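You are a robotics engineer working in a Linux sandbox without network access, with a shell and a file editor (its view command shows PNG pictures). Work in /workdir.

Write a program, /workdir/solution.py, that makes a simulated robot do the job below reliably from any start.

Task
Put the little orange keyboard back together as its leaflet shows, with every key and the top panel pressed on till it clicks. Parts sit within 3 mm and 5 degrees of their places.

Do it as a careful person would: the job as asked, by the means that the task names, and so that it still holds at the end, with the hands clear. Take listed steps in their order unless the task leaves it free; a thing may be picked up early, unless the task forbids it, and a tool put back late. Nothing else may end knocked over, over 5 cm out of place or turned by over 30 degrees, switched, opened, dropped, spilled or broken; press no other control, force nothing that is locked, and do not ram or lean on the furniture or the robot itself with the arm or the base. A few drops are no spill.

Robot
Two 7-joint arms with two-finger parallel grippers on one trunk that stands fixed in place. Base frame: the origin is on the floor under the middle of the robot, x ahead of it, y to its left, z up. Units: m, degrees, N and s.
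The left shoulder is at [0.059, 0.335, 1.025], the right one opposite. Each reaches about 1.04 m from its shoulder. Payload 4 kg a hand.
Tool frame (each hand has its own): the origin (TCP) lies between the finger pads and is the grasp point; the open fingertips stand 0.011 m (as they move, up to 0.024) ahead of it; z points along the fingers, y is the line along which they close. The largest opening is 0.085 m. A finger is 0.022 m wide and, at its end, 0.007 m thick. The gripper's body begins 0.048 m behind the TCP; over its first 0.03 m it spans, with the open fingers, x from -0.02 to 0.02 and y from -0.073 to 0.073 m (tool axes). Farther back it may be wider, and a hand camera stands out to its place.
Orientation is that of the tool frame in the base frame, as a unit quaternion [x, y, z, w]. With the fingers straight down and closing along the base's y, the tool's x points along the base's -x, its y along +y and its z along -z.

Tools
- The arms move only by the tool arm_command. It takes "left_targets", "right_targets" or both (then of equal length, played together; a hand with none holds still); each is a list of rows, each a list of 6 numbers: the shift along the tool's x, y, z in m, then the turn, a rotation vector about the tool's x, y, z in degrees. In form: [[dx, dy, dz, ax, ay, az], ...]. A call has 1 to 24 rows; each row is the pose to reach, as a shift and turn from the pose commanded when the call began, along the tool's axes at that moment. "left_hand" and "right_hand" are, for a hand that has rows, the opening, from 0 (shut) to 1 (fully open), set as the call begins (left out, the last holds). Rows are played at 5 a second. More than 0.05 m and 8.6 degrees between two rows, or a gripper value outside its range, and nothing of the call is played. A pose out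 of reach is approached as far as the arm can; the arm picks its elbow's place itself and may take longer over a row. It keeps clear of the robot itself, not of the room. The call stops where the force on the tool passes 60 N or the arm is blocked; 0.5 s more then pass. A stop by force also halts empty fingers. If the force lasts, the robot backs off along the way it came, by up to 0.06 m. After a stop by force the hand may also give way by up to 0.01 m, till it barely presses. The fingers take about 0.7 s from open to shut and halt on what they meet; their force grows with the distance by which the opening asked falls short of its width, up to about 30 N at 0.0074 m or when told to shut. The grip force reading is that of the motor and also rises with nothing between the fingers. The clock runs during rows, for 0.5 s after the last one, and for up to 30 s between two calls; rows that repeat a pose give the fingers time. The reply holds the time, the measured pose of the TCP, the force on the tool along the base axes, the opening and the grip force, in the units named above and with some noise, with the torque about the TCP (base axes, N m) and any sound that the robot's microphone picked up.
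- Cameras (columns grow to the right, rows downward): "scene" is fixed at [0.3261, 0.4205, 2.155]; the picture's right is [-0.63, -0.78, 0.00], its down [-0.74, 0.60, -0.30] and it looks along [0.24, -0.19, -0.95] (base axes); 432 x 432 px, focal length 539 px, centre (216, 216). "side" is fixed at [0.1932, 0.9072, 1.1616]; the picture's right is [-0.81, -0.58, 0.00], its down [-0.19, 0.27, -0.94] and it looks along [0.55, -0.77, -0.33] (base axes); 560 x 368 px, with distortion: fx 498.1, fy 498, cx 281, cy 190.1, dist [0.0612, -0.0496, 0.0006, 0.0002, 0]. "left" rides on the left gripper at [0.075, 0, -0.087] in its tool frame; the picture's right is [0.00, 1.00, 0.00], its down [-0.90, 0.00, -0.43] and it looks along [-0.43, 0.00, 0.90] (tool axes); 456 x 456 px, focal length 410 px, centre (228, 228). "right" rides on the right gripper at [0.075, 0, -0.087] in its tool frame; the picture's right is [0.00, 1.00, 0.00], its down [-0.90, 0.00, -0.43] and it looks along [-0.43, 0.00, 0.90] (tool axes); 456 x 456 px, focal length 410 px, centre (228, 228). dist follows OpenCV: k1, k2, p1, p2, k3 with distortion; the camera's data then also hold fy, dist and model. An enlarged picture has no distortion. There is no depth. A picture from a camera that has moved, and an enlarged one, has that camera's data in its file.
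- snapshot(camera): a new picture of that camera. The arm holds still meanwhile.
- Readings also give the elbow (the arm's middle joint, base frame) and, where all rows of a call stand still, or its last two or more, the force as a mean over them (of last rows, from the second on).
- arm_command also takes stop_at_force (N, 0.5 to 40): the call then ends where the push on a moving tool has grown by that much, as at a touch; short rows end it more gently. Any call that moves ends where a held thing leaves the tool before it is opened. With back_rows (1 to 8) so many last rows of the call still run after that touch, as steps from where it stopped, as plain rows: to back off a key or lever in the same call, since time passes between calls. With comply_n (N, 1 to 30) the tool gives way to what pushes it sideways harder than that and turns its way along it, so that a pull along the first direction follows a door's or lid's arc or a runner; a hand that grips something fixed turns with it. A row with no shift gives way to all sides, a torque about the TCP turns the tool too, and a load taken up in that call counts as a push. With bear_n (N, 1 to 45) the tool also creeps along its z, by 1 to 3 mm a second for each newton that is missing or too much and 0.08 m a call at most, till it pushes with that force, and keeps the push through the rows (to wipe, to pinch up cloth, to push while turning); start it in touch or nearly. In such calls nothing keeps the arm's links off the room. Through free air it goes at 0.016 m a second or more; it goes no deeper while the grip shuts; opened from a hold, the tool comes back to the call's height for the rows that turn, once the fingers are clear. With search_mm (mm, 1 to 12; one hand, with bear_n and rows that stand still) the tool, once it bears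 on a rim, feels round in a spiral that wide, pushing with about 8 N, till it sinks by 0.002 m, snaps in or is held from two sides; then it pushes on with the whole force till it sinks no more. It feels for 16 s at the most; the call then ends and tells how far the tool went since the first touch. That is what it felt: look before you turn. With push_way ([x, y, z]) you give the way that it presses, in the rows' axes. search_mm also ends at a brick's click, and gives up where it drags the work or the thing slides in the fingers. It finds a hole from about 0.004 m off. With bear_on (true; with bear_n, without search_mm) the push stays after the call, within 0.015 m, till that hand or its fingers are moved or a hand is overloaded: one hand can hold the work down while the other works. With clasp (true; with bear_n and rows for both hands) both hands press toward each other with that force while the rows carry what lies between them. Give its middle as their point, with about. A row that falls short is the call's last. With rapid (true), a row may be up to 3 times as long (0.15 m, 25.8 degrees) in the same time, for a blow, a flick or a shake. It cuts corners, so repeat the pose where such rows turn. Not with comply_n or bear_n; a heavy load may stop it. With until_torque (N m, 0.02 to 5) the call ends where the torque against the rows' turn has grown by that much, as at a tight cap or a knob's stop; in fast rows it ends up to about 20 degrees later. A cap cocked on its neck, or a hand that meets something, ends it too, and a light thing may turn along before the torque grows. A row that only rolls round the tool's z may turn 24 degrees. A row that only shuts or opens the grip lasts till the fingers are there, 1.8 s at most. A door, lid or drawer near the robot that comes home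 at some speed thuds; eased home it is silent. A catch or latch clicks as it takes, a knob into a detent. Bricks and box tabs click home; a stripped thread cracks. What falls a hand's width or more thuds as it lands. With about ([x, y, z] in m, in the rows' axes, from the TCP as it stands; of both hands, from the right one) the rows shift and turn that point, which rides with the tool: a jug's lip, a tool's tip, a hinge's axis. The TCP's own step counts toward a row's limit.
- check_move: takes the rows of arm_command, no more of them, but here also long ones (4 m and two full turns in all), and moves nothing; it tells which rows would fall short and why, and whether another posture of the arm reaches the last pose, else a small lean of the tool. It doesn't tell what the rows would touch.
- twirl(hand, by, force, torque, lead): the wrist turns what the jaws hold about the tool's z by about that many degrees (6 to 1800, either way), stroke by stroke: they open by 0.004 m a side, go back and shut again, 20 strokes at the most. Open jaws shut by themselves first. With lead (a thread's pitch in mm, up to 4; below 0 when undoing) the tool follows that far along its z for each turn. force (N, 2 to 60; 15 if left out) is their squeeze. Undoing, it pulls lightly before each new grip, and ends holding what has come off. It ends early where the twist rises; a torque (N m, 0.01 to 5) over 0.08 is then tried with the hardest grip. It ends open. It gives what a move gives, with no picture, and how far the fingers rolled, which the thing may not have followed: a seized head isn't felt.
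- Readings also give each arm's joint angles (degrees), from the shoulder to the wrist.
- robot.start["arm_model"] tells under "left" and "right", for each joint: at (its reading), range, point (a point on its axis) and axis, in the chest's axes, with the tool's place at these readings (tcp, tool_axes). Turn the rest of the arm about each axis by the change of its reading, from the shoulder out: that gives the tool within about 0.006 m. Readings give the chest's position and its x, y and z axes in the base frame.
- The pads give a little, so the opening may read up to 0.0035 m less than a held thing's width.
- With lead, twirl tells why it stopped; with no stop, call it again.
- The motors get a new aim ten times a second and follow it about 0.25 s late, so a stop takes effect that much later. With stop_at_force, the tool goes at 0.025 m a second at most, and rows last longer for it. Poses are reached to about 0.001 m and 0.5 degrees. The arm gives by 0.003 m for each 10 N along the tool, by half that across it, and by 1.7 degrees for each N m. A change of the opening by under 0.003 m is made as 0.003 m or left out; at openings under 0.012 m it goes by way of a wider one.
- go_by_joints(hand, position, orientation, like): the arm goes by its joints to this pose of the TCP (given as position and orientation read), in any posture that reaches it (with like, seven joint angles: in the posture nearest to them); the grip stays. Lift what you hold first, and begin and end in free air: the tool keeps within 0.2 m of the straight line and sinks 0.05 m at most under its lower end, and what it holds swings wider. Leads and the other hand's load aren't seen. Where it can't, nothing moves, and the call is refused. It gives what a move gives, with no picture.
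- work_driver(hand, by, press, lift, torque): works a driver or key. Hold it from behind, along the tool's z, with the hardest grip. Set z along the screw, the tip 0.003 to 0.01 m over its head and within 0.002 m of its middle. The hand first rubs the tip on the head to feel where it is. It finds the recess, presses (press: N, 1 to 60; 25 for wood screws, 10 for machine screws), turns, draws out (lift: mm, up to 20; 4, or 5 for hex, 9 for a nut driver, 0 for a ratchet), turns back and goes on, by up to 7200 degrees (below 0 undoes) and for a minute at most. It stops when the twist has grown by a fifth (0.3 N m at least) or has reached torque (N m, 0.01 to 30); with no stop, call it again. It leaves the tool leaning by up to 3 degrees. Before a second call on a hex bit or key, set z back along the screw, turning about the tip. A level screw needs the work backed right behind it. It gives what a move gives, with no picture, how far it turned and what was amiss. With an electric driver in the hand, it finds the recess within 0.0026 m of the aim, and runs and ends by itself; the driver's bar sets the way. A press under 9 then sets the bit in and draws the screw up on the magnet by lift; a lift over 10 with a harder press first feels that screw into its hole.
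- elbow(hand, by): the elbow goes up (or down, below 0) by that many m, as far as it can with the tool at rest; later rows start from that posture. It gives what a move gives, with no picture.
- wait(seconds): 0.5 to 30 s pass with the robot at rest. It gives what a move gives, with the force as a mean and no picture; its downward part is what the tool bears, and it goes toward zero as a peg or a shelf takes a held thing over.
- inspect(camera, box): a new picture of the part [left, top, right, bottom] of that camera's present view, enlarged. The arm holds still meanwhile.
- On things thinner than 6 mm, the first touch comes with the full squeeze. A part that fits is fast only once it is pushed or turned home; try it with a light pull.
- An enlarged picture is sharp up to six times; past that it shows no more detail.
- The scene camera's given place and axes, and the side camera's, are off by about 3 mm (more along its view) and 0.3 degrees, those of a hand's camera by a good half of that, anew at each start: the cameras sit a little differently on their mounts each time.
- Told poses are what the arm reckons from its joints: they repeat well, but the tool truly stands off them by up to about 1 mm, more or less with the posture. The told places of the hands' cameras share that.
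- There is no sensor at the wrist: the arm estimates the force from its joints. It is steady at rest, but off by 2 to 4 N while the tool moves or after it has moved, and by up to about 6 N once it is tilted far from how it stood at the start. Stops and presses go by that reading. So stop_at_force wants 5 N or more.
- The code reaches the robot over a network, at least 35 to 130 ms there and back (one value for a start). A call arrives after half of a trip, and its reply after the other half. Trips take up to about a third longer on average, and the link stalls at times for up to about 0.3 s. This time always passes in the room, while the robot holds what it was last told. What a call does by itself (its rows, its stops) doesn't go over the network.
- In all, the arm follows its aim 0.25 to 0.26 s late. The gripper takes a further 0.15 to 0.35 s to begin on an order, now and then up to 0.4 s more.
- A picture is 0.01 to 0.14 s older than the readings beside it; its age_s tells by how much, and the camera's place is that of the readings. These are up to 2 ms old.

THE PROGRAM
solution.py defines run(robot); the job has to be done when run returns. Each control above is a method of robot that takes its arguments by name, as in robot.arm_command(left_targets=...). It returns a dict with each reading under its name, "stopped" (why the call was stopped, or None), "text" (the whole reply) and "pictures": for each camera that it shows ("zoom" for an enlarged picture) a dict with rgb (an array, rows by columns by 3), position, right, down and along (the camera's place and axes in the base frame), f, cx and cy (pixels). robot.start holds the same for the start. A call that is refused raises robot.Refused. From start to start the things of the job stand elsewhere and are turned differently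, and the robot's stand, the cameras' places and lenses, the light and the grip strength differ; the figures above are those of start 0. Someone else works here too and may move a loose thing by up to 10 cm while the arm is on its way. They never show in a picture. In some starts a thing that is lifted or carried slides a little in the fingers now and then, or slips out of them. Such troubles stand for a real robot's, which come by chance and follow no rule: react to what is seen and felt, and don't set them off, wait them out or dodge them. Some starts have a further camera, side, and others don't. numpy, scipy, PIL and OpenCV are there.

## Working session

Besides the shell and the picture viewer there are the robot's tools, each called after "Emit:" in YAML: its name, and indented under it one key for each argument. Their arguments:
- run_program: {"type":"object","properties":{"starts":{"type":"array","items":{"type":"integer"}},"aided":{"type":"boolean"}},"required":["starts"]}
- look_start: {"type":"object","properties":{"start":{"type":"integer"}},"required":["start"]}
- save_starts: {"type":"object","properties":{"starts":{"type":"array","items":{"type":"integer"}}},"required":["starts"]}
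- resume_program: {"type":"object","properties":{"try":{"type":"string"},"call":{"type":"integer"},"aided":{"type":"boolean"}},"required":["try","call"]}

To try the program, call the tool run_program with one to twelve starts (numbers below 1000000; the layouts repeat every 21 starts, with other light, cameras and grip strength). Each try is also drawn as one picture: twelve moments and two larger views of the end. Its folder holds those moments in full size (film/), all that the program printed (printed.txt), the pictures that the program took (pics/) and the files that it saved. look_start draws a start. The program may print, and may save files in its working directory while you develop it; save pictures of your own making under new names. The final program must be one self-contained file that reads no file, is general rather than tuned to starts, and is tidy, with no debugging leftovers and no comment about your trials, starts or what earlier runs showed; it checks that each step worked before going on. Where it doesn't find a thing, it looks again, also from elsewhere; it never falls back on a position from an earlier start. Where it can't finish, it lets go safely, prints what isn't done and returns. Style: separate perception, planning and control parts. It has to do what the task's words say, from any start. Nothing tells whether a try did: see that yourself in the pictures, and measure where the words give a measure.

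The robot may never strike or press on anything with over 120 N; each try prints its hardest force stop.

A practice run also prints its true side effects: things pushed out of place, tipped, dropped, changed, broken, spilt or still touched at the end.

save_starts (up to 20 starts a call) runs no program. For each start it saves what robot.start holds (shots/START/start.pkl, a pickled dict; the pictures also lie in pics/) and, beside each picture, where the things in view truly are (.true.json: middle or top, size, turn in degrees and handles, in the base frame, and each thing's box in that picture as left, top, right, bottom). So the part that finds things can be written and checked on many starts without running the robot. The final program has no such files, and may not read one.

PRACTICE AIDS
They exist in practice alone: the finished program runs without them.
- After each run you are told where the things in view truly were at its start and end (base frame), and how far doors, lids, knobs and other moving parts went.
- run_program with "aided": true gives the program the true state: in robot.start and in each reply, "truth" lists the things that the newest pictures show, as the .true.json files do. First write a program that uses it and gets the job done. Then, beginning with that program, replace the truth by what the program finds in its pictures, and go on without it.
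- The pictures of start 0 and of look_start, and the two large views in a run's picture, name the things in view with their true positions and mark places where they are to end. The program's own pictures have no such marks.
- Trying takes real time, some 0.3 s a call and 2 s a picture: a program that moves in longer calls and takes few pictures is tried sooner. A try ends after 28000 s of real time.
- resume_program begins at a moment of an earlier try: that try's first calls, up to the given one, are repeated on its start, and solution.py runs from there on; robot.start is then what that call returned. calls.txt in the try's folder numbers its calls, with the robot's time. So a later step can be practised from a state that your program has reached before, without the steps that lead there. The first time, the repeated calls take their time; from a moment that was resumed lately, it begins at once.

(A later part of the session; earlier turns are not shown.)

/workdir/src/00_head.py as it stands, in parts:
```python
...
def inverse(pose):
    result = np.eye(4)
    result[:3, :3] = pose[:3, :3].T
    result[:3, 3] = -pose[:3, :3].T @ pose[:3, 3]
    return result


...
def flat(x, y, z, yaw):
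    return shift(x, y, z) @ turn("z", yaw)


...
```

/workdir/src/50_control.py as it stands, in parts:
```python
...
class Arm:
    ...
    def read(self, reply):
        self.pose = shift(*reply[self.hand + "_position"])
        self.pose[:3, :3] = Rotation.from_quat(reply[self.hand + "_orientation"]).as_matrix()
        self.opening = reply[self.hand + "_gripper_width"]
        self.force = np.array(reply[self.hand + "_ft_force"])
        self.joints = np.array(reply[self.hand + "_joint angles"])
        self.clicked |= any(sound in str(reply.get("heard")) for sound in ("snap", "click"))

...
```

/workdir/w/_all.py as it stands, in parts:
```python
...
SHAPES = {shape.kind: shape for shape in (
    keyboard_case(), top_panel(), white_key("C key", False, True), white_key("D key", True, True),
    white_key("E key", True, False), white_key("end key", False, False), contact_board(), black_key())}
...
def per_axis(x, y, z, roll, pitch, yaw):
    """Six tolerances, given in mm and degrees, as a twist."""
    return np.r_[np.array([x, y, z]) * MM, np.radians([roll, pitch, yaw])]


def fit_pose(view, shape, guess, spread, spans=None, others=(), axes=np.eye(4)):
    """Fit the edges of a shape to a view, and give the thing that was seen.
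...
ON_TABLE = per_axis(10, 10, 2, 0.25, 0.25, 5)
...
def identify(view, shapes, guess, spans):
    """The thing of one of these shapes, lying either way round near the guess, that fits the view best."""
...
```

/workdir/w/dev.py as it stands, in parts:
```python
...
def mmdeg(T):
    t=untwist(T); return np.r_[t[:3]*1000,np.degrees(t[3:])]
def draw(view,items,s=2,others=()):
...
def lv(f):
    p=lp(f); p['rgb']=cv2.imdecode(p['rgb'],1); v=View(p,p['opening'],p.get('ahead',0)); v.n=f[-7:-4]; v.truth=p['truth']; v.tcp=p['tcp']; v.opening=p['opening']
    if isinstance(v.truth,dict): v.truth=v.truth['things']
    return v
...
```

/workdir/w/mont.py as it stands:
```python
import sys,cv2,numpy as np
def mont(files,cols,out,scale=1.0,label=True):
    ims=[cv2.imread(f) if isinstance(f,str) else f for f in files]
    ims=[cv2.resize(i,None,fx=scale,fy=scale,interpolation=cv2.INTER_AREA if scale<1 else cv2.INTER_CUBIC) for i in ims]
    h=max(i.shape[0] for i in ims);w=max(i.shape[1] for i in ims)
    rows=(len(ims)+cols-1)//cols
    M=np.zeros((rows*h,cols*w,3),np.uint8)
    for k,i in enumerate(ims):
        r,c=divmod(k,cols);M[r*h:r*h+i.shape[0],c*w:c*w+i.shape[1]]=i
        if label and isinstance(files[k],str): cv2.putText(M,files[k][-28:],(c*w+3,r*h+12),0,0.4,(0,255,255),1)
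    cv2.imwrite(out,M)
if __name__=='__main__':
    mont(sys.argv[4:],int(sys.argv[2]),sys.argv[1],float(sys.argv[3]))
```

Emit:
run_program:
  starts: [1,2,4,5,8,11]

```text
start 1: the program ran to its end; ended at 792 s after 621 calls; force stops 0; side effects: none; picture: runs/022_start1/film.png
truly, at the start (base frame, m): keyboard case middle [0.714, 0.081, 0.764], turned -89.0 degrees; contact board middle [0.834, 0.367, 0.745], turned -96.0 degrees; black key middle [0.735, 0.477, 0.753], turned -79.0 degrees; black key middle [0.616, 0.523, 0.753], turned -55.0 degrees; black key middle [0.647, -0.265, 0.753], turned -101.0 degrees; black key middle [0.692, -0.333, 0.753], turned -89.0 degrees; black key middle [0.588, -0.386, 0.753], turned -60.0 degrees; white key middle [0.728, -0.119, 0.748], turned -85.0 degrees; white key middle [0.665, 0.248, 0.748], turned -82.0 degrees; white key middle [0.716, 0.349, 0.748], turned -90.0 degrees; white key middle [0.648, 0.406, 0.748], turned -97.0 degrees; white key middle [0.727, -0.068, 0.748], turned -87.0 degrees; white key middle [0.707, -0.217, 0.748], turned -94.0 degrees; white key middle [0.669, -0.166, 0.748], turned -89.0 degrees; white key middle [0.715, 0.303, 0.748], turned -89.0 degrees; top panel middle [0.882, -0.204, 0.749], turned -70.0 degrees
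truly, at the end (base frame, m): keyboard case middle [0.715, 0.079, 0.764], turned -89.0 degrees; contact board middle [0.72, 0.08, 0.753], turned 91.0 degrees; black key middle [0.721, 0.15, 0.773], turned -89.0 degrees; black key middle [0.724, 0.032, 0.773], turned -89.0 degrees; black key middle [0.722, 0.126, 0.773], turned -89.0 degrees; black key middle [0.723, 0.079, 0.773], turned -89.0 degrees; black key middle [0.723, 0.056, 0.774], turned -88.0 degrees; white key middle [0.699, 0.091, 0.768], turned -89.0 degrees; white key middle [0.7, 0.044, 0.768], turned -89.0 degrees; white key middle [0.698, 0.114, 0.768], turned -89.0 degrees; white key middle [0.697, 0.161, 0.768], turned -89.0 degrees; white key middle [0.698, 0.138, 0.768], turned -89.0 degrees; white key middle [0.699, 0.067, 0.768], turned -89.0 degrees; white key middle [0.7, 0.02, 0.768], turned -89.0 degrees; white key middle [0.701, -0.003, 0.768], turned -88.0 degrees; top panel middle [0.779, 0.081, 0.787], turned -89.0 degrees
39    !! again 2.090 9.946
42    !! again 3.100 10.062
44    !! again 2.019 10.490
44 TROUBLE the black key doesn't go onto its pegs
61    !! again 2.073 9.821
80    !! slid 80 C key [ 0.03  0.06 -1.12 -0.01 -2.49 -0.05] 1.000
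96 TROUBLE the D key doesn't lie as it did
111    !! slid 111 D key [-0.64  0.06  3.72  0.01 -3.61 -0.54] 1.000
111 TROUBLE the D key has slid too far in the fingers

start 2: the program ran to its end; ended at 176 s after 90 calls; force stops 0; side effects: none; picture: runs/022_start2/film.png
truly, at the start (base frame, m): keyboard case middle [0.698, 0.085, 0.764], turned -87.0 degrees; contact board middle [0.857, 0.366, 0.745], turned -98.0 degrees; black key middle [0.728, 0.476, 0.753], turned -84.0 degrees; black key middle [0.701, 0.555, 0.753], turned -102.0 degrees; black key middle [0.721, -0.28, 0.753], turned -98.0 degrees; black key middle [0.737, -0.315, 0.753], turned -92.0 degrees; black key middle [0.769, -0.387, 0.753], turned -111.0 degrees; white key middle [0.7, -0.122, 0.748], turned -98.0 degrees; white key middle [0.723, 0.244, 0.748], turned -76.0 degrees; white key middle [0.703, 0.366, 0.748], turned -86.0 degrees; white key middle [0.651, 0.418, 0.748], turned -88.0 degrees; white key middle [0.731, -0.071, 0.748], turned -90.0 degrees; white key middle [0.681, -0.231, 0.748], turned -84.0 degrees; white key middle [0.698, -0.179, 0.748], turned -85.0 degrees; white key middle [0.732, 0.315, 0.748], turned -85.0 degrees; top panel middle [0.849, -0.211, 0.749], turned -89.0 degrees
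truly, at the end (base frame, m): keyboard case middle [0.698, 0.085, 0.764], turned -87.0 degrees; contact board middle [0.703, 0.099, 0.77], turned 93.0 degrees; black key middle [0.728, 0.476, 0.753], turned -84.0 degrees; black key middle [0.701, 0.555, 0.753], turned -102.0 degrees; black key middle [0.721, -0.28, 0.753], turned -98.0 degrees; black key middle [0.737, -0.315, 0.753], turned -92.0 degrees; black key middle [0.769, -0.387, 0.753], turned -111.0 degrees; white key middle [0.7, -0.122, 0.748], turned -98.0 degrees; white key middle [0.723, 0.244, 0.748], turned -76.0 degrees; white key middle [0.703, 0.366, 0.748], turned -86.0 degrees; white key middle [0.651, 0.418, 0.748], turned -88.0 degrees; white key middle [0.731, -0.071, 0.748], turned -90.0 degrees; white key middle [0.681, -0.231, 0.748], turned -84.0 degrees; white key middle [0.698, -0.179, 0.748], turned -85.0 degrees; white key middle [0.732, 0.315, 0.748], turned -85.0 degrees; top panel middle [0.849, -0.211, 0.749], turned -89.0 degrees
9 TROUBLE the board doesn't lie as it did
11 TROUBLE the board doesn't lie as it did
16    !! slid 16 board [-0.34  0.09 -0.85  0.29  6.72  1.14] 0.766
17    !! slid 17 board [-0.62 -0.    0.24  0.17  6.79  0.26] 0.815
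GAVE UP the board is lost 15

start 4: the program ran to its end; ended at 286 s after 195 calls; force stops 0; side effects: none; picture: runs/022_start4/film.png
truly, at the start (base frame, m): keyboard case middle [0.688, 0.084, 0.764], turned -87.0 degrees; contact board middle [0.855, 0.33, 0.745], turned -85.0 degrees; black key middle [0.713, 0.477, 0.753], turned -94.0 degrees; black key middle [0.598, 0.476, 0.753], turned -92.0 degrees; black key middle [0.629, -0.285, 0.753], turned -97.0 degrees; black key middle [0.754, -0.307, 0.753], turned -96.0 degrees; black key middle [0.621, -0.363, 0.753], turned -106.0 degrees; white key middle [0.675, -0.116, 0.748], turned -83.0 degrees; white key middle [0.68, 0.237, 0.748], turned -99.0 degrees; white key middle [0.73, 0.369, 0.748], turned -91.0 degrees; white key middle [0.726, 0.424, 0.748], turned -85.0 degrees; white key middle [0.691, -0.064, 0.748], turned -93.0 degrees; white key middle [0.655, -0.234, 0.748], turned -89.0 degrees; white key middle [0.721, -0.172, 0.748], turned -95.0 degrees; white key middle [0.691, 0.315, 0.748], turned -78.0 degrees; top panel middle [0.852, -0.144, 0.749], turned -89.0 degrees
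truly, at the end (base frame, m): keyboard case middle [0.688, 0.084, 0.764], turned -87.0 degrees; contact board middle [0.693, 0.085, 0.753], turned -87.0 degrees; black key middle [0.693, 0.155, 0.773], turned -87.0 degrees; black key middle [0.694, 0.131, 0.773], turned -88.0 degrees; black key middle [0.696, 0.084, 0.773], turned -87.0 degrees; black key middle [0.754, -0.307, 0.753], turned -96.0 degrees; black key middle [0.697, 0.061, 0.773], turned -87.0 degrees; white key middle [0.675, -0.116, 0.748], turned -83.0 degrees; white key middle [0.68, 0.237, 0.748], turned -99.0 degrees; white key middle [0.73, 0.369, 0.748], turned -91.0 degrees; white key middle [0.726, 0.424, 0.748], turned -85.0 degrees; white key middle [0.691, -0.064, 0.748], turned -93.0 degrees; white key middle [0.655, -0.234, 0.748], turned -89.0 degrees; white key middle [0.721, -0.172, 0.748], turned -95.0 degrees; white key middle [0.691, 0.315, 0.748], turned -78.0 degrees; top panel middle [0.852, -0.144, 0.749], turned -89.0 degrees
17       !! 132.800 stopped in row 5 (left hand): the held thing left the tool; the commanded pose is now the measured one
17    !! slip black key [714.4  476.95 796.06] from [713.24 476.94 740.26]
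18 TROUBLE the black key left the fingers
31    !! slid 31 black key [-0.36  0.17 -1.28  0.02  2.37  0.18] 0.963
54 TROUBLE no black key can be taken
54 TROUBLE no black key can be taken
54 TROUBLE no black key can be taken
54 TROUBLE no black key can be taken
54 TROUBLE no black key can be taken
54 TROUBLE no black key can be taken
54 TROUBLE no black key can be taken
54 TROUBLE no black key can be taken
Not finished: no black key can be taken. Still to be put on: black key, C key, C key, D key, D key, D key, E key, E key, end key, panel.

start 5: the program ran to its end; ended at 750 s after 600 calls; force stops 0; side effects: none; picture: runs/022_start5/film.png
truly, at the start (base frame, m): keyboard case middle [0.726, 0.081, 0.764], turned -91.0 degrees; contact board middle [0.864, 0.247, 0.745], turned -82.0 degrees; black key middle [0.63, 0.464, 0.753], turned -84.0 degrees; black key middle [0.615, 0.515, 0.753], turned -93.0 degrees; black key middle [0.724, -0.269, 0.753], turned -80.0 degrees; black key middle [0.741, -0.316, 0.753], turned -75.0 degrees; black key middle [0.664, -0.369, 0.753], turned -89.0 degrees; white key middle [0.728, -0.122, 0.748], turned -89.0 degrees; white key middle [0.738, 0.253, 0.748], turned -86.0 degrees; white key middle [0.742, 0.371, 0.748], turned -89.0 degrees; white key middle [0.698, 0.419, 0.748], turned -97.0 degrees; white key middle [0.693, -0.074, 0.748], turned -89.0 degrees; white key middle [0.711, -0.224, 0.748], turned -92.0 degrees; white key middle [0.701, -0.181, 0.748], turned -90.0 degrees; white key middle [0.732, 0.331, 0.748], turned -90.0 degrees; top panel middle [0.875, -0.211, 0.749], turned -95.0 degrees
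truly, at the end (base frame, m): keyboard case middle [0.725, 0.083, 0.764], turned -91.0 degrees; contact board middle [0.731, 0.083, 0.753], turned -91.0 degrees; black key middle [0.735, 0.153, 0.773], turned -91.0 degrees; black key middle [0.732, 0.036, 0.773], turned -92.0 degrees; black key middle [0.734, 0.13, 0.773], turned -92.0 degrees; black key middle [0.733, 0.083, 0.773], turned -92.0 degrees; black key middle [0.733, 0.059, 0.773], turned -91.0 degrees; white key middle [0.71, 0.095, 0.768], turned -91.0 degrees; white key middle [0.711, 0.142, 0.768], turned -91.0 degrees; white key middle [0.708, 0.025, 0.768], turned -91.0 degrees; white key middle [0.711, 0.165, 0.768], turned -91.0 degrees; white key middle [0.709, 0.072, 0.768], turned -92.0 degrees; white key middle [0.709, 0.048, 0.768], turned -91.0 degrees; white key middle [0.71, 0.118, 0.768], turned -91.0 degrees; white key middle [0.708, 0.001, 0.768], turned -91.0 degrees; top panel middle [0.875, -0.211, 0.749], turned -95.0 degrees
26       !! 167.500 stopped in row 4 (right hand): the held thing left the tool; the commanded pose is now the measured one
26    !! slip black key [ 722.58 -268.14  795.  ] from [ 723.52 -266.91  740.8 ]
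27 TROUBLE the black key left the fingers
31    !! slid 31 black key [-0.18  0.26 -2.03 -0.1   1.03  0.25] 1.000
42    !! slid 42 black key [-0.02 -0.04  0.55  0.06 -1.97 -0.11] 1.000
43    !! slid 43 black key [ 0.27  0.09  0.9   0.08 -3.74  0.06] 1.000
43    !! again 2.306 17.831
44    !! slid 44 black key [-0.21  0.07 -1.18  0.13 -5.46  0.1 ] 1.000
45    !! slid 45 black key [ 1.04 -0.07 -0.37  0.06 -3.34 -0.  ] 0.961
46    !! slid 46 black key [-0.52  0.   -0.14  0.09 -4.06  0.09] 0.947
73    !! slid 73 C key [ 0.05  0.04 -1.04  0.01 -4.   -0.09] 1.000
110    !! again 1.516 17.352
129    !! slid 129 E key [ 0.18 -0.03 -0.85 -0.01 -3.73  0.08] 1.000
143 TROUBLE no panel can be taken
145 TROUBLE no panel can be taken
147 TROUBLE no panel can be taken
149 TROUBLE no panel can be taken
151 TROUBLE no panel can be taken
153 TROUBLE no panel can be taken
155 TROUBLE no panel can be taken
157 TROUBLE no panel can be taken
Not finished: no panel can be taken. Still to be put on: panel.

start 8: the program ran to its end; ended at 917 s after 739 calls; force stops 0; side effects: none; picture: runs/022_start8/film.png
truly, at the start (base frame, m): keyboard case middle [0.735, 0.109, 0.764], turned -89.0 degrees; contact board middle [0.891, 0.381, 0.745], turned -77.0 degrees; black key middle [0.786, 0.347, 0.753], turned -100.0 degrees; black key middle [0.777, 0.476, 0.753], turned -107.0 degrees; black key middle [0.775, -0.242, 0.753], turned -107.0 degrees; black key middle [0.642, -0.296, 0.753], turned -78.0 degrees; black key middle [0.774, -0.304, 0.753], turned -92.0 degrees; white key middle [0.74, -0.124, 0.748], turned -95.0 degrees; white key middle [0.731, 0.253, 0.748], turned -91.0 degrees; white key middle [0.635, 0.358, 0.748], turned -79.0 degrees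; white key middle [0.711, 0.413, 0.748], turned -89.0 degrees; white key middle [0.619, -0.059, 0.748], turned -83.0 degrees; white key middle [0.627, -0.231, 0.748], turned -80.0 degrees; white key middle [0.693, -0.18, 0.748], turned -90.0 degrees; white key middle [0.743, 0.298, 0.748], turned -87.0 degrees; top panel middle [0.876, -0.22, 0.749], turned -93.0 degrees
truly, at the end (base frame, m): keyboard case middle [0.727, 0.106, 0.764], turned -85.0 degrees; contact board middle [0.732, 0.107, 0.753], turned -85.0 degrees; black key middle [0.729, 0.177, 0.773], turned -86.0 degrees; black key middle [0.731, 0.153, 0.773], turned -85.0 degrees; black key middle [0.735, 0.106, 0.773], turned -85.0 degrees; black key middle [0.739, 0.06, 0.773], turned -85.0 degrees; black key middle [0.737, 0.083, 0.773], turned -85.0 degrees; white key middle [0.71, 0.116, 0.768], turned -85.0 degrees; white key middle [0.714, 0.069, 0.768], turned -85.0 degrees; white key middle [0.708, 0.14, 0.768], turned -85.0 degrees; white key middle [0.705, 0.186, 0.768], turned -85.0 degrees; white key middle [0.707, 0.163, 0.768], turned -85.0 degrees; white key middle [0.712, 0.093, 0.768], turned -85.0 degrees; white key middle [0.716, 0.046, 0.768], turned -85.0 degrees; white key middle [0.718, 0.023, 0.768], turned -85.0 degrees; top panel middle [0.791, 0.111, 0.787], turned -85.0 degrees
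12 TROUBLE the grip on the board failed
69    !! slid 69 C key [ 0.07  0.03 -0.6   0.01 -3.   -0.03] 1.000
124 TROUBLE the E key has slid too far in the fingers
130    !! slid 130 E key [ 0.81  0.16  5.37  0.02  3.19 -0.13] 1.000
130 TROUBLE the E key has slid too far in the fingers
136    !! slid 136 E key [ 0.54  0.14  3.55 -0.01  2.13 -0.09] 1.000
136 TROUBLE the E key has slid too far in the fingers
142    !! slid 142 E key [ 0.42  0.09  2.65 -0.01  1.61 -0.07] 1.000
142 TROUBLE the E key has slid too far in the fingers
148    !! slid 148 E key [ 0.09 -0.   -0.75  0.01 -2.55  0.  ] 1.000
149    !! slid 149 E key [-1.12  0.06  2.31 -0.    2.63 -0.04] 1.000
149 TROUBLE the E key has slid too far in the fingers
156    !! slid 156 E key [-2.12 -0.04  0.1   0.01 -1.1   0.02] 1.000
157    !! again 2.670 9.487
168 TROUBLE the end key has slid too far in the fingers
176 TROUBLE the end key has slid too far in the fingers

start 11: the program ran to its end; ended at 402 s after 315 calls; force stops 0; side effects: none; picture: runs/022_start11/film.png
truly, at the start (base frame, m): keyboard case middle [0.724, 0.107, 0.764], turned -93.0 degrees; contact board middle [0.859, 0.324, 0.745], turned -87.0 degrees; black key middle [0.71, 0.473, 0.753], turned -89.0 degrees; black key middle [0.751, 0.549, 0.753], turned -78.0 degrees; black key middle [0.667, -0.28, 0.753], turned -81.0 degrees; black key middle [0.727, -0.325, 0.753], turned -98.0 degrees; black key middle [0.735, -0.366, 0.753], turned -93.0 degrees; white key middle [0.704, -0.122, 0.748], turned -87.0 degrees; white key middle [0.72, 0.258, 0.748], turned -88.0 degrees; white key middle [0.719, 0.357, 0.748], turned -103.0 degrees; white key middle [0.683, 0.419, 0.748], turned -83.0 degrees;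 white key middle [0.693, -0.059, 0.748], turned -85.0 degrees; white key middle [0.624, -0.24, 0.748], turned -91.0 degrees; white key middle [0.739, -0.19, 0.748], turned -93.0 degrees; white key middle [0.664, 0.299, 0.748], turned -91.0 degrees; top panel middle [0.873, -0.134, 0.749], turned -89.0 degrees
truly, at the end (base frame, m): keyboard case middle [0.724, 0.106, 0.764], turned -93.0 degrees; contact board middle [0.729, 0.106, 0.753], turned 87.0 degrees; black key middle [0.735, 0.176, 0.773], turned -92.0 degrees; black key middle [0.734, 0.152, 0.773], turned -93.0 degrees; black key middle [0.731, 0.105, 0.774], turned -93.0 degrees; black key middle [0.731, 0.082, 0.773], turned -93.0 degrees; black key middle [0.729, 0.058, 0.773], turned -93.0 degrees; white key middle [0.709, 0.119, 0.769], turned -93.0 degrees; white key middle [0.72, 0.258, 0.748], turned -88.0 degrees; white key middle [0.719, 0.357, 0.748], turned -103.0 degrees; white key middle [0.712, 0.189, 0.768], turned -93.0 degrees; white key middle [0.693, -0.059, 0.748], turned -85.0 degrees; white key middle [0.624, -0.24, 0.748], turned -91.0 degrees; white key middle [0.739, -0.19, 0.748], turned -93.0 degrees; white key middle [0.664, 0.299, 0.748], turned -91.0 degrees; top panel middle [0.873, -0.134, 0.749], turned -89.0 degrees
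11 TROUBLE the grip on the board failed
40    !! slid 40 black key [ 0.02 -0.44 -3.6  -0.08 -1.97 -1.42] 0.976
57       !! 283.800 stopped in row 4 (right hand): the held thing left the tool; the commanded pose is now the measured one
57    !! slip black key [ 732.59 -368.52  795.25] from [ 731.81 -369.6   740.23]
58 TROUBLE the black key left the fingers
72    !! slid 72 C key [ 0.15 -0.17  2.33  0.02  1.3   0.09] 0.964
73    !! slid 73 C key [-1.83  0.01  1.9  -0.02  0.01 -0.  ] 1.000
74    !! slid 74 C key [ 1.64  0.14 -5.32  0.02 -4.8  -0.13] 1.000
86    !! slid 86 C key [ 0.18  0.03  0.18  0.02 -4.68 -0.29] 1.000
86    !! again 2.035 26.085
GAVE UP the C key is lost 8
```

```bash
cd /workdir; awk '/held 36 /,/at place 6[23]/' runs/022_start1/log.txt | cut -c1-120 | grep -v "^   case" | head -90
```

```text
   held 36 [-0.   -0.05  0.12  0.05  0.09 -0.02] 0.980
   rel [ 2.58 -1.04 38.91  0.06  0.14  0.16]
   held 37 [ 0.01 -0.01 -0.    0.04  0.04  0.01] 0.970
   rel [-0.67 -2.16 28.8   0.18  0.4  -0.29]
   held 38 [ 0.    0.03 -0.    0.06  0.02 -0.01] 0.978
   rel [ 1.39 -0.17 13.    0.03  0.17  0.18]
   held 39 [ 0.   -0.03  0.06  0.08  0.17  0.09] 1.000
   rel [ 1.03 -1.56  9.77  0.23  0.2  -0.29]
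   !! again 2.090 9.946
   held 40 [-0.02 -0.03  0.08  0.08 -0.09  0.07] 0.978
   rel [-0.64 -2.48  9.89 -0.2   0.3  -0.17]
   held 41 [ 0.01  0.03 -0.02  0.05 -0.01 -0.06] 0.990
   rel [ 0.54  0.3  13.33  0.39  0.12  0.28]
   held 42 [-0.03 -0.1   0.12  0.08  0.6  -0.04] 0.980
   rel [ 2.02 -2.15  9.91 -0.1   0.17 -0.23]
   !! again 3.100 10.062
   held 43 [-0.07  0.02  0.38  0.09  0.16 -0.02] 0.959
   rel [ 0.   -1.64 10.05  0.17  0.68  0.21]
      ! 229.200 None stopped in row 1 (right hand): the force on the tool changed by as muc []
   held 44 [ 0.01 -0.01 -0.09  0.1   0.51  0.11] 0.970
   rel [-0.97 -1.64  9.95  0.16  0.65 -0.16]
   !! again 2.019 10.490
TROUBLE the black key doesn't go onto its pegs
stray 45 black key [ 694.62 -333.68  741.85] []
take black key [ 695.57 -335.96  740.38] 2.622 right cost 0.000 skew 0 [-28.   0.  14.] room 19.187
   again 46 black key ('black key', array([-0.01,  0.82,  0.36,  0.03, -0.03, -0.21]), np.float64(1.0))
   between 47 True [-0.41 -0.01  0.61 -0.12 -0.02 -0.07] [-0.14  0.24  0.8  -0.23 -0.05  0.01] 0.951
   gripped 48 [-0.61  0.45  2.41  0.16  0.03  1.45] 0.920
   held 49 [-0.01 -0.03  0.17  0.05  0.18 -0.07] 0.980
   rel [-0.1  -0.28 40.33  0.45  0.04  0.13]
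   held 50 [-0.04  0.04  0.22  0.03  0.14 -0.07] 0.980
   rel [-0.3  -2.09 28.7  -0.25  0.62 -0.45]
   held 51 [-0.01  0.01  0.15  0.04  0.15  0.01] 0.980
   rel [ 1.15 -1.53 14.51  0.02  0.13  0.09]
   held 52 [ 0.21 -0.04  0.39  0.12 -0.33  0.01] 0.946
   rel [ 0.1  -0.28  6.4   0.21 -0.13  0.11]
   at place 53 [-0.12  0.08  1.98  0.14  0.83  0.74] 1.000
      ! 267.800 None stopped in row 1 (right hand): the force on the tool changed by as muc []
   touch True [-0.06  0.31  1.95]
     press 14 [ 1.8 -0.5  3.6] [718.3   79.36 787.57]
      ! 270.100 snap None []
     press 24 [ 1.2 -1.7  9. ] [718.81  79.52 786.78]
   pressed True [0.54 0.31 1.05]
   at place 54 [-0.25  0.21  0.37  0.16  0.85  0.34] 0.964
take black key [ 591.49 -388.26  741.8 ] 30.259 right cost 0.000 skew 0 [-28.   0.  14.] room 20.000
   again 55 black key ('black key', array([ 0.78,  2.7 , -1.82,  0.01, -0.03, -0.1 ]), np.float64(0.95))
   between 56 True [ 0.56  0.57 -0.14  0.14  0.1  -0.14] [ 0.36  0.11  0.74  0.08 -0.19 -0.03] 0.874
   gripped 57 [-0.26  0.54  0.77  0.1   0.04  1.2 ] 0.921
   held 58 [-0.09 -0.04  0.34  0.02  0.19 -0.03] 0.980
   rel [ 1.03 -1.59 38.61 -0.04  0.42  0.08]
   held 59 [ 0.02 -0.    0.06  0.04  0.13  0.03] 0.980
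   rel [ 0.83 -1.36 30.47 -0.09  0.08 -0.34]
   held 60 [-0.    0.02  0.07  0.07  0.09  0.03] 1.000
   rel [ 0.39 -1.24 12.12  0.04  0.29  0.11]
   held 61 [-0.05 -0.05 -0.06  0.08  0.21  0.16] 0.990
   rel [ 1.5  -1.28  9.57  0.11  0.3   0.16]
   !! again 2.073 9.821
   held 62 [ 0.   -0.02  0.22  0.05 -0.14  0.1 ] 0.990
   rel [-0.7  -1.06  9.6   0.13  0.22 -0.27]
   held 63 [ 0.02 -0.05 -0.04  0.07 -0.23  0.1 ] 0.980
   rel [ 0.15  0.27  5.64  0.36 -0.02  0.39]
   at place 64 [ 0.94  0.37 -3.56  0.29  0.9   0.28] 0.986
      ! 306.200 snap stopped in row 1 (right hand): the force on the tool changed by as muc []
   touch True [ 1.13 -0.48  1.05]
   pressed True [ 1.13 -0.48  1.05]
   at place 65 [-0.24  0.14  0.64 -0.    0.71  0.4 ] 0.985
take black key [614.8  524.07 739.82] 35.473 left cost 0.000 skew 0 [-28.   0.  14.] room 20.000
   again 66 black key ('black key', array([-0.7 , -1.27, -0.  , -0.02, -0.02, -0.48]), np.float64(0.99))
   between 67 True [ 0.46 -0.18  0.43  0.05 -0.01 -0.05] [-0.64 -0.49  0.07  0.03 -0.14  0.22] 0.995
   gripped 68 [ 0.18 -0.26  0.54 -0.   -0.02  0.02] 1.000
   held 69 [-0.01  0.16  0.74  0.05  0.61 -0.11] 1.000
   rel [ 0.81 -0.37 40.59 -0.2   0.99 -0.07]
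   held 70 [ 0.01  0.03  0.57  0.07  0.47 -0.01] 0.990
   rel [-0.39  0.38 30.42 -0.04  0.63 -0.12]
   held 71 [-0.   -0.06  0.31  0.1   0.27  0.16] 0.990
   rel [-0.78 -0.24 13.43 -0.11  0.54  0.07]
   held 72 [ 0.02 -0.05  0.23  0.08  0.12 -0.03] 1.000
   rel [-0.09  0.05  5.97  0.23  0.03  0.  ]
   at place 73 [ 1.01 -0.   -3.28 -0.75 -1.16  0.01] 0.906
      ! 356.700 None stopped in row 1 (left hand): the force on the tool changed by as much []
   touch True [ 0.37 -0.37  0.65]
     press 14 [ 0.2 -0.1  6.3] [715.96  32.5  786.28]
      ! 359.000 snap None []
     press 24 [ 0.  -0.6 10.5] [715.97  32.64 785.79]
   pressed True [ 0.27 -0.17  0.05]
   at place 74 [-0.27  0.2   0.4  -0.1   0.82  0.27] 0.965
take C key [647.19 406.41 739.82] -7.276 left cost 0.000 skew 0 [-46.    0.   10.5] room 20.000
   again 75 C key ('C key', array([-0.14, -0.99,  0.74,  0.  ,  0.04,  0.03]), np.float64(1.0))
   between 76 True [ 0.03  0.21  0.18  0.07 -0.3  -0.03] [ 0.04 -0.06  0.12  0.03  0.04  0.03] 1.000
   gripped 77 [ 0.66 -0.51  1.15  0.03 -0.02 -0.28] 1.000
```

```bash
cd /workdir; cut -c1-140 runs/022_start2/log.txt | tail -48; tail -32 runs/022_start2/trace.txt
```

```text
survey 1 0.740 0.080 ['board', 'black key', 'black key', 'black key', 'black key', 'black key', 'C key', 'C key', 'D key', 'D key', 'D key',
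survey 2 0.740 0.280 ['black key', 'black key', 'black key', 'black key', 'black key', 'C key', 'C key', 'D key', 'D key', 'D key', 'E key',
survey 3 0.740 0.480 ['black key', 'black key', 'black key', 'black key', 'black key', 'C key', 'C key', 'D key', 'D key', 'D key', 'E key',
survey 4 0.740 -0.120 ['black key', 'black key', 'black key', 'black key', 'black key']
survey 5 0.740 -0.320 []
      ! 55.500 None stopped in row 2 (right hand): the force on the tool changed by as muc []
table right 740.011 735.352 [ 0.6  -0.08  0.77]
   camera 6 [ 3.88 -2.54 -2.63 -0.02  0.45  0.38] 0.908
      ! 80.700 None stopped in row 3 (left hand): the force on the tool changed by as much []
table left 739.824 740.011 [0.62 0.26 0.77]
   camera 7 [-0.03 -0.78 -4.69  0.03  0.38 -0.03] 0.874
take board [853.33 367.08 739.82] 81.866 left cost 1.000 skew -20 [-20.    0.    3.2] room 10.931
   again 8 board None
survey 9 0.823 0.367 []
TROUBLE the board doesn't lie as it did
take board [853.13 367.68 739.04] 81.878 left cost 1.000 skew -20 [-20.    0.    3.2] room 10.957
   again 10 board None
survey 11 0.823 0.368 []
TROUBLE the board doesn't lie as it did
take board [853.57 368.02 739.14] 81.892 left cost 1.000 skew -20 [-20.    0.    3.2] room 10.661
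   again 12 board ('board', array([ 9.4 , -1.83, -0.08,  0.02, -0.03,  0.04]), np.float64(0.8))
   between 13 True [-0.67  0.28  0.19 -0.28 -0.09 -0.2 ] [ 0.05 -0.09  0.55  0.15  0.03 -0.  ] 0.750
   gripped 14 [ 0.19  0.37 -0.46 -0.07 -0.04 -1.32] 0.768
   held 15 [-0.04  0.09  0.14  0.02  0.13  0.31] 0.764
   case 15 [ 4.59  1.84 -0.73  0.17  0.12  0.  ] 0.946
   rel [ 1.45 -4.09 50.84 -0.07  0.33  0.39]
      ! 147.600 None stopped in row 1 (left hand): the force on the tool changed by as much []
   held 16 [-0.34  0.09 -0.85  0.29  6.72  1.14] 0.766
   !! slid 16 board [-0.34  0.09 -0.85  0.29  6.72  1.14] 0.766
   case 16 [ 0.12 -0.27 -0.09  0.07 -0.1   0.01] 0.936
   rel [-1.1   0.   15.02  0.41  6.42  1.02]
      ! 149.200 None stopped in row 1 (left hand): the force on the tool changed by as much []
   held 17 [-0.62 -0.    0.24  0.17  6.79  0.26] 0.815
   !! slid 17 board [-0.62 -0.    0.24  0.17  6.79  0.26] 0.815
   case 17 [-0.25 -0.03 -0.22  0.    0.   -0.03] 0.946
   rel [-0.82 -0.63 15.17  0.51  6.75  0.46]
      ! 150.800 None stopped in row 1 (left hand): the force on the tool changed by as much []
   held 18 [ 0.1  -0.04 -0.5  -0.    0.8  -0.18] 0.784
   case 18 [ 0.18 -0.22 -0.05  0.01 -0.02  0.03] 0.958
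   rel [-0.26 -0.18 14.86  0.39  6.34  0.25]
   case 19 [-4.75 -2.    1.06 -0.16  0.55 -0.06] 0.877
   at place 19 [ 0.15 -0.41  9.93 -1.46 -1.05 -0.08] 0.695
stray 20 board [699.06  86.68 748.74] ['board']
  94.7 l [846 339 848] yaw 61 w 30.4 J [ 16  73   6  32  41  69 -90] E [ 45  22 115] F [1 1 0] travel take
  96.3 l [847 340 890] yaw 61 w 30.4 J [ 16  71   6  29  40  73 -86] E [ 44  22 116] F [1 1 0] rise_to travel look_down
 101.7 l [ 793  367 1079] yaw 0 w 30.4 J [-4 43 -1 42 -1 69  4] E [ 35  36 133] F [ 1 -1 -2] travel look_down survey
 103.1 l [ 793  368 1079] yaw 0 w 85.3 J [-4 43 -1 42 -1 70  4] E [ 35  36 133] F [ 1 -2 -1] travel look_down survey
 110.0 l [846 340 890] yaw 61 w 85.3 J [ 16  71   7  28  39  73 -86] E [ 44  22 116] F [1 1 0] travel take persist
 111.9 l [846 339 848] yaw 62 w 30.4 J [ 17  73   8  33  39  68 -90] E [ 45  22 115] F [0 1 2] travel take
 113.6 l [846 340 890] yaw 62 w 30.4 J [ 16  70   5  30  41  72 -88] E [ 44  23 117] F [0 0 0] rise_to travel look_down
 119.0 l [ 793  368 1079] yaw 0 w 30.4 J [-4 43 -1 41 -1 70  4] E [ 35  36 133] F [1 0 0] travel look_down survey
 120.5 l [ 793  368 1079] yaw 0 w 85.3 J [-4 43 -1 42 -1 69  4] E [ 35  36 133] F [ 1 -1  0] travel look_down survey
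 127.3 l [846 340 890] yaw 61 w 85.3 J [ 16  71   6  29  40  72 -86] E [ 44  22 116] F [0 1 1] travel take persist
 129.2 l [846 341 848] yaw 61 w 31.3 J [ 16  73   7  31  40  69 -89] E [ 45  22 114] F [0 1 1] travel take
 130.8 l [850 350 798] yaw 61 w 31.3 J [ 16  78   8  31  40  66 -92] E [ 46  22 112] F [ 0 -1  1] take persist
 132.7 l [850 349 767] yaw 62 w 31.3 J [ 16  80   9  31  40  64 -94] E [ 46  22 110] F [0 1 1] take persist
 134.4 l [850 348 768] yaw 62 w 13.3 J [ 16  80   9  31  40  64 -94] E [ 46  22 110] F [0 0 3] set_opening take persist
 136.4 l [850 348 828] yaw 62 w 13.3 J [ 16  75   6  32  41  67 -91] E [ 45  23 113] F [1 0 1] move_held carry set_on_pegs
 142.4 l [718 144 828] yaw -41 w 13.3 J [ -18   56  -38   96  154    0 -108] E [ 39  44 127] F [0 1 0] move_held carry set_on_pegs
 144.6 l [697 116 827] yaw -85 w 13.3 J [-12  63 -26  65 153 -54 -78] E [ 43  41 122] F [ 0  1 -2] move_held carry set_on_pegs
 147.6 l [700 119 794] yaw -86 w 12.8 J [-12  67 -25  64 152 -52 -75] E [ 44  42 119] F [1 0 1] move_held lower set_on_pegs
 149.2 l [700 120 793] yaw -86 w 13.3 J [-15  71 -29  63 149 -55 -69] E [ 44  44 117] F [2 0 1] move_held lower set_on_pegs
 150.8 l [700 120 793] yaw -86 w 12.8 J [-16  71 -29  62 148 -55 -68] E [ 44  44 116] F [ 2 -1  1] move_held lower set_on_pegs
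 152.3 l [700 121 792] yaw -86 w 16.5 J [-15  71 -28  62 149 -55 -69] E [ 44  44 117] F [1 0 1] set_opening let_go set_on_pegs
 153.1 l [700 121 822] yaw -86 w 16.5 J [-15  68 -27  63 148 -57 -71] E [ 43  43 119] F [ 2  0 -1] let_go set_on_pegs persist
 154.5 l [700 120 891] yaw -86 w 16.5 J [-15  62 -28  62 149 -61 -76] E [ 42  43 123] F [ 1  1 -1] rise_to travel look_down
 162.0 l [674  89 890] yaw 0 w 16.5 J [ 28  41   3  83  17  34 -39] E [ 30  21 134] F [1 1 1] travel look_down inspect
 163.5 l [672  89 889] yaw 0 w 85.3 J [ 28  41   2  83  17  34 -38] E [ 31  21 134] F [1 1 1] travel look_down inspect
 165.1 l [669  87 929] yaw 0 w 85.3 J [ 28  38   1  80  16  40 -37] E [ 29  21 136] F [ 1  0 -1] travel look_down find_stray
 166.9 l [619   6 879] yaw 0 w 85.3 J [ 41  41   6  84  18  35 -50] E [ 27  15 134] F [1 0 1] travel look_down find_stray
 169.0 l [618 166 880] yaw 0 w 85.3 J [ 23  33   3 101  18  24 -36] E [ 27  25 138] F [ 1 -1  0] travel look_down find_stray
 172.0 l [ 669   86 1079] yaw 0 w 85.3 J [ 27  32  -1  62  13  64 -31] E [ 26  24 138] F [1 0 1] travel look_down find_stray
 172.8 l [ 668   87 1079] yaw 0 w 85.3 J [ 26  32  -1  63  13  63 -31] E [ 26  24 138] F [0 0 1] travel look_down find_stray
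 175.6 l [ 481  371 1011] yaw 0 w 85.3 J [-5 17  1 92 -1 70  6] E [ 18  35 143] F [1 0 0] travel park persist
 176.4 l [ 482  369 1011] yaw 0 w 85.3 J [-4 18  1 92  0 71  6] E [ 19  35 143] F [1 0 1] travel park persist
```

```bash
cd /workdir; cat > w/x2.py <<'E'
exec(open('/workdir/w/dev.py').read())
ims=[]
for n in (8,12,14):
    v=lv('runs/022_start2/v%03d.pkl'%n)
    P=flat(.8533,.3671,.7398,81.87)
    s=identify(v,[SHAPES['board']],P,per_axis(8,8,3,0,0,3)); print(n,mmdeg(inverse(P)@s.pose),s.support)
    s2=fit_pose(v,SHAPES['board'],P,ON_TABLE,per_axis(3,3,3,0,0,1)); print(n,mmdeg(inverse(P)@s2.pose),s2.support)
    ims+= [draw(v,[(s.shape,s.pose)],s=1.5),draw(v,[(s2.shape,s2.pose)],s=1.5)]
mont(ims[::2]+ims[1::2],3,'w/a.png',0.85)
E
rm -f w/a.png; python3 w/x2.py; for r in runs/022*; do echo $r; grep -h "camera" $r/log.txt; grep -h -E "^take|gripped" $r/log.txt | awk '/^take/{h=($0~/left/)?"L":"R"} /gripped/{gsub(/[\[\]]/," "); s[h]=s[h]" "$4} END{for(k in s) print "  ",k,s[k]}'; done
```

```text
8 [-9.04 -1.66 -0.69 -0.01 -0.02  0.05] 0.4617343962797885
8 [-3.29 -1.69 -0.79  0.03 -0.07  0.08] 0.9688916818588506
12 [-3.37 -1.97 -0.6   0.04 -0.06  0.06] 0.970990665975222
12 [-3.36 -1.97 -0.61  0.04 -0.07  0.06] 0.9705768629628841
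14 [-7.63 -8.57  0.13  0.01  0.01 -1.27] 0.20156208922257499
14 [ 3.5  -2.98 -0.18 -0.01 -0.01 -1.34] 0.11974584752769048
runs/022_start1
   camera 6 [ 3.79 -0.81 -1.52 -0.12  0.26  0.54] 0.944
   camera 7 [ 0.1  -0.56  1.77  0.08  0.37  0.02] 0.905
   R  0.39 0.49 0.45 0.54 0.7 0.38 0.5 0.26 -0.16
   L  -0.93 -0.41 -0.26 -0.51 1.21 -0.57 -0.32 -0.81
runs/022_start11
   camera 6 [-1.27 -3.82 -1.34 -0.21  0.43 -0.16] 0.912
   camera 7 [ 0.66 -0.28 -2.06 -0.1   0.43 -0.07] 0.894
   R  0.22 -0.14 0.13 -1.02 -0.16
   L  3.44 -0. -0.03 0.76 0.14
runs/022_start2
   camera 6 [ 3.88 -2.54 -2.63 -0.02  0.45  0.38] 0.908
   camera 7 [-0.03 -0.78 -4.69  0.03  0.38 -0.03] 0.874
   L  0.37
runs/022_start4
   camera 6 [ 0.65 -0.53 -1.4   0.08  0.43 -0.14] 0.925
   camera 7 [ 0.04  0.24 -5.54 -0.04  0.44 -0.01] 0.919
   R  -0.75 -0.68
   L  0.17 0.02 -0.29 -0.48
runs/022_start5
   camera 6 [ 2.42  2.73 -0.41 -0.08  0.28 -0.31] 0.890
   camera 7 [ 0.15  0.23 -0.35 -0.09  0.36 -0.04] 0.854
   R  0.02 0.18 0.34 -0.4 -0. -0.08 0.07 -0.12
   L  -0.01 -0.3 -0.26 -0.31 0.28 -0.39 -0.14
runs/022_start8
   camera 7 [ 1.04  2.4  -3.22  0.03  0.27 -0.07] 0.904
   camera 8 [ 0.25 -0.83  2.17  0.12  0.37 -0.02] 0.826
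   R  1.39 1.27 1.69 1.56 1.38 1.8 1.64 1.16 1.41 1.57 1.55 1.33
   L  -2.02 -0.17 -0.9 -0.78 -0.83 -0.26 -0.49 -0.32 -1.2 -0.74 -0.9
```

View /workdir/w/a.png

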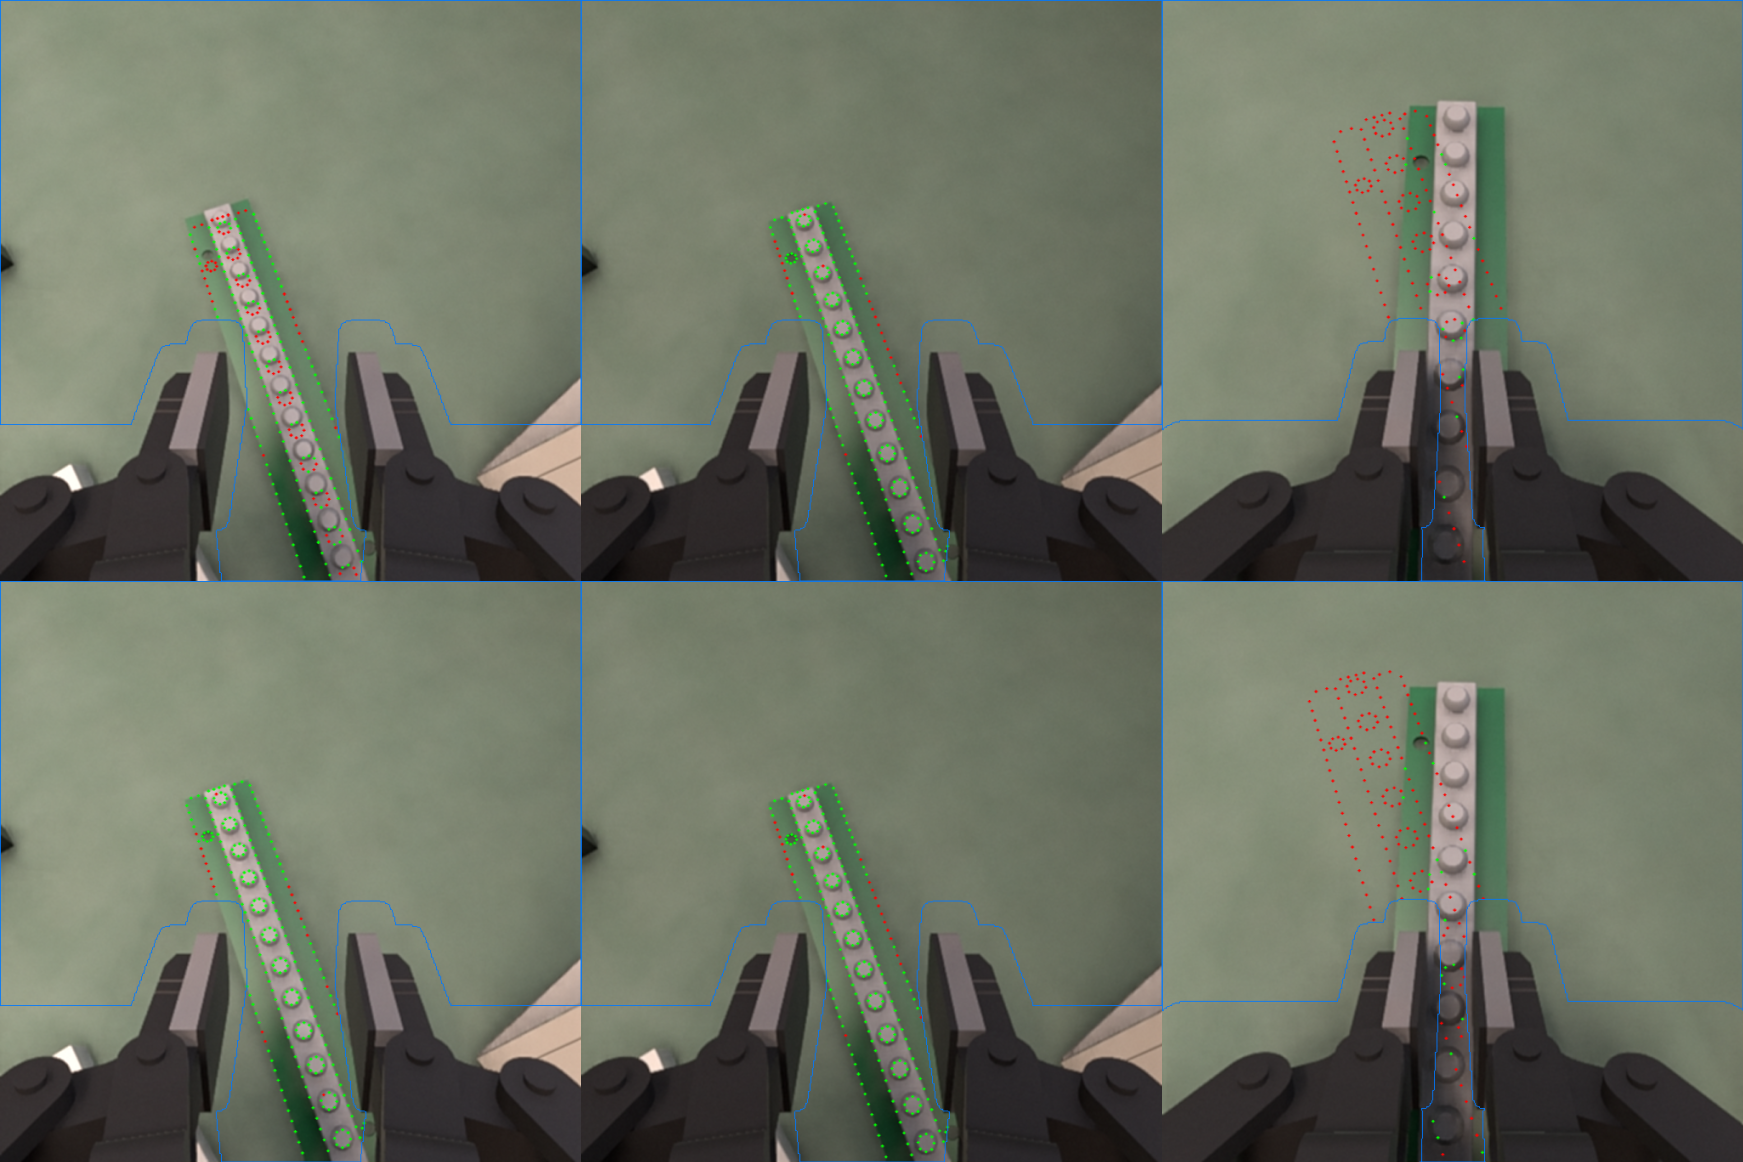

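```bash
cd /workdir; awk '/held 36 /,/held 45|stray 45/' runs/022_start1/log.txt | cut -c1-120 | grep "^   case"; awk '$1>207 && $1<232' runs/022_start1/trace.txt; echo; awk '$1>285 && $1<302' runs/022_start1/trace.txt; sed -n '/^ *2[12][0-9]/p' runs/022_start1/calls.txt | head -3
```

```text
   case 36 [-0.85  0.1   0.11  0.04  0.07  0.  ] 0.896
   case 37 [ 0.38  0.56  0.63 -0.05 -0.22 -0.07] 0.858
   case 38 [-0.05 -0.21 -0.13 -0.03 -0.08  0.03] 0.852
   case 39 [-0.07  0.04 -0.2  -0.03 -0.05  0.02] 0.853
   case 40 [ 0.   -0.02  0.03  0.05 -0.04 -0.02] 0.870
   case 41 [ 0.4  -0.32 -0.06 -0.05 -0.03 -0.02] 0.840
   case 42 [-0.06  0.38  0.07  0.04  0.02  0.02] 0.853
   case 43 [-0.83  0.35 -0.06  0.01  0.04 -0.  ] 0.828
   case 44 [ 0.7  -0.43  0.21 -0.02 -0.07 -0.01] 0.843
 208.3 r [ 660 -335  890] yaw 1 w 85.0 J [ -4  32  -3 113   7  -5  -4] E [ 28 -35 138] F [ 0 -1  1] travel take persist
 209.6 r [ 660 -336  859] yaw 1 w 21.8 J [ -2  35  -1 114   6 -10  -4] E [ 30 -35 137] F [ 0 -2  0] travel take
 211.2 r [ 660 -333  810] yaw 1 w 21.8 J [ -1  42   0 116   6 -18  -4] E [ 34 -34 134] F [-1 -3  1] take persist
 213.0 r [ 658 -334  779] yaw 1 w 21.8 J [ -1  46   0 116   6 -22  -3] E [ 36 -34 132] F [ 1 -2  3] take persist
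 213.7 r [ 660 -334  779] yaw 0 w 21.8 J [ -1  46   1 116   5 -22  -3] E [ 36 -34 132] F [-1 -2  2] take persist
 215.2 r [ 660 -334  779] yaw 1 w 11.3 J [ -1  46   1 116   5 -22  -3] E [ 36 -34 132] F [-1 -2  2] set_opening take persist
 216.9 r [ 660 -334  838] yaw 1 w 11.3 J [ -2  38   0 115   6 -13  -4] E [ 32 -34 136] F [ 0 -1  0] move_held carry set_on_pegs
 220.7 r [693  79 838] yaw 0 w 11.3 J [ 65  62  46  73 -24  26 -30] E [ 22   0 122] F [ 0 -4  0] move_held carry set_on_pegs
 221.8 r [689  79 828] yaw 0 w 11.3 J [ 65  63  46  74 -24  26 -31] E [ 22   1 121] F [ 0 -1  0] move_held lower set_on_pegs
 223.1 r [691  81 812] yaw 0 w 11.3 J [ 65  64  46  74 -25  24 -31] E [ 23   1 120] F [ 0 -4  2] move_held lower set_on_pegs
 224.1 r [691  80 809] yaw 0 w 11.3 J [ 65  65  46  74 -25  24 -32] E [ 23   1 120] F [ 0 -4  6] move_held lower set_on_pegs
 225.0 r [689  79 809] yaw 0 w 11.3 J [ 66  65  46  74 -25  24 -32] E [ 23   1 120] F [ 0 -2  2] move_held lower set_on_pegs
 225.9 r [690  81 812] yaw 0 w 11.3 J [ 65  64  46  74 -25  23 -31] E [ 23   1 120] F [ 1 -2  0] move_held lower set_on_pegs
 226.9 r [691  80 809] yaw 0 w 11.3 J [ 66  65  47  74 -25  23 -32] E [ 22   2 120] F [-1 -2  7] move_held lower set_on_pegs
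 227.8 r [690  80 809] yaw 0 w 11.3 J [ 66  65  46  74 -25  23 -31] E [ 22   2 120] F [ 0 -2  3] move_held lower set_on_pegs
 229.2 r [688  80 809] yaw 0 w 11.3 J [ 66  65  47  74 -25  23 -32] E [ 22   2 120] F [-1 -2  2] move_held lower set_on_pegs
 230.8 r [690  80 837] yaw 0 w 11.3 J [ 66  62  47  74 -24  26 -32] E [ 22   1 122] F [-1 -1  1] move_held carry put_back

 286.1 r [ 561 -404  780] yaw 30 w 11.3 J [-20  45  11 122  76 -42 -24] E [ 34 -44 132] F [1 0 2] set_opening take persist
 287.7 r [ 561 -403  838] yaw 30 w 11.3 J [-20  36  11 121  88 -39 -38] E [ 29 -42 136] F [ 1 -2 -2] move_held carry set_on_pegs
 292.5 r [691  56 838] yaw 0 w 11.3 J [ 55  55  26  77  16  22 -58] E [ 26  -5 126] F [-2 -3  0] move_held carry set_on_pegs
 293.8 r [690  56 830] yaw 0 w 11.3 J [ 56  56  27  77  15  21 -59] E [ 26  -4 126] F [-1  0  0] move_held lower set_on_pegs
 295.1 r [690  56 812] yaw 0 w 11.3 J [ 56  58  28  78  15  19 -60] E [ 26  -4 125] F [1 0 2] move_held lower set_on_pegs
 296.1 r [691  56 809] yaw 0 w 11.3 J [ 56  58  28  78  15  19 -60] E [ 26  -3 124] F [-1 -3  5] move_held lower set_on_pegs
 297.0 r [688  56 809] yaw 0 w 11.3 J [ 57  58  28  78  15  19 -60] E [ 26  -3 124] F [ 1 -2  0] move_held lower set_on_pegs
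 298.0 r [689  57 805] yaw 0 w 11.3 J [ 57  59  28  78  15  18 -60] E [ 26  -3 124] F [ 0 -1  0] move_held lower set_on_pegs
 299.6 r [689  56 806] yaw 0 w 14.8 J [ 57  58  28  78  15  18 -60] E [ 26  -3 124] F [ 1 -1  1] set_opening let_go set_on_pegs
 300.3 r [688  56 835] yaw 0 w 14.8 J [ 56  56  27  78  15  21 -58] E [ 26  -4 126] F [ 1 -3  1] let_go set_on_pegs persist
 301.1 r [689  56 850] yaw 0 w 14.8 J [ 56  54  27  77  15  22 -58] E [ 26  -5 127] F [ 1 -2  0] rise_to travel look_down
210 297.1 s snapshot
211 298.0 s arm_command
212 298.1 s snapshot
```

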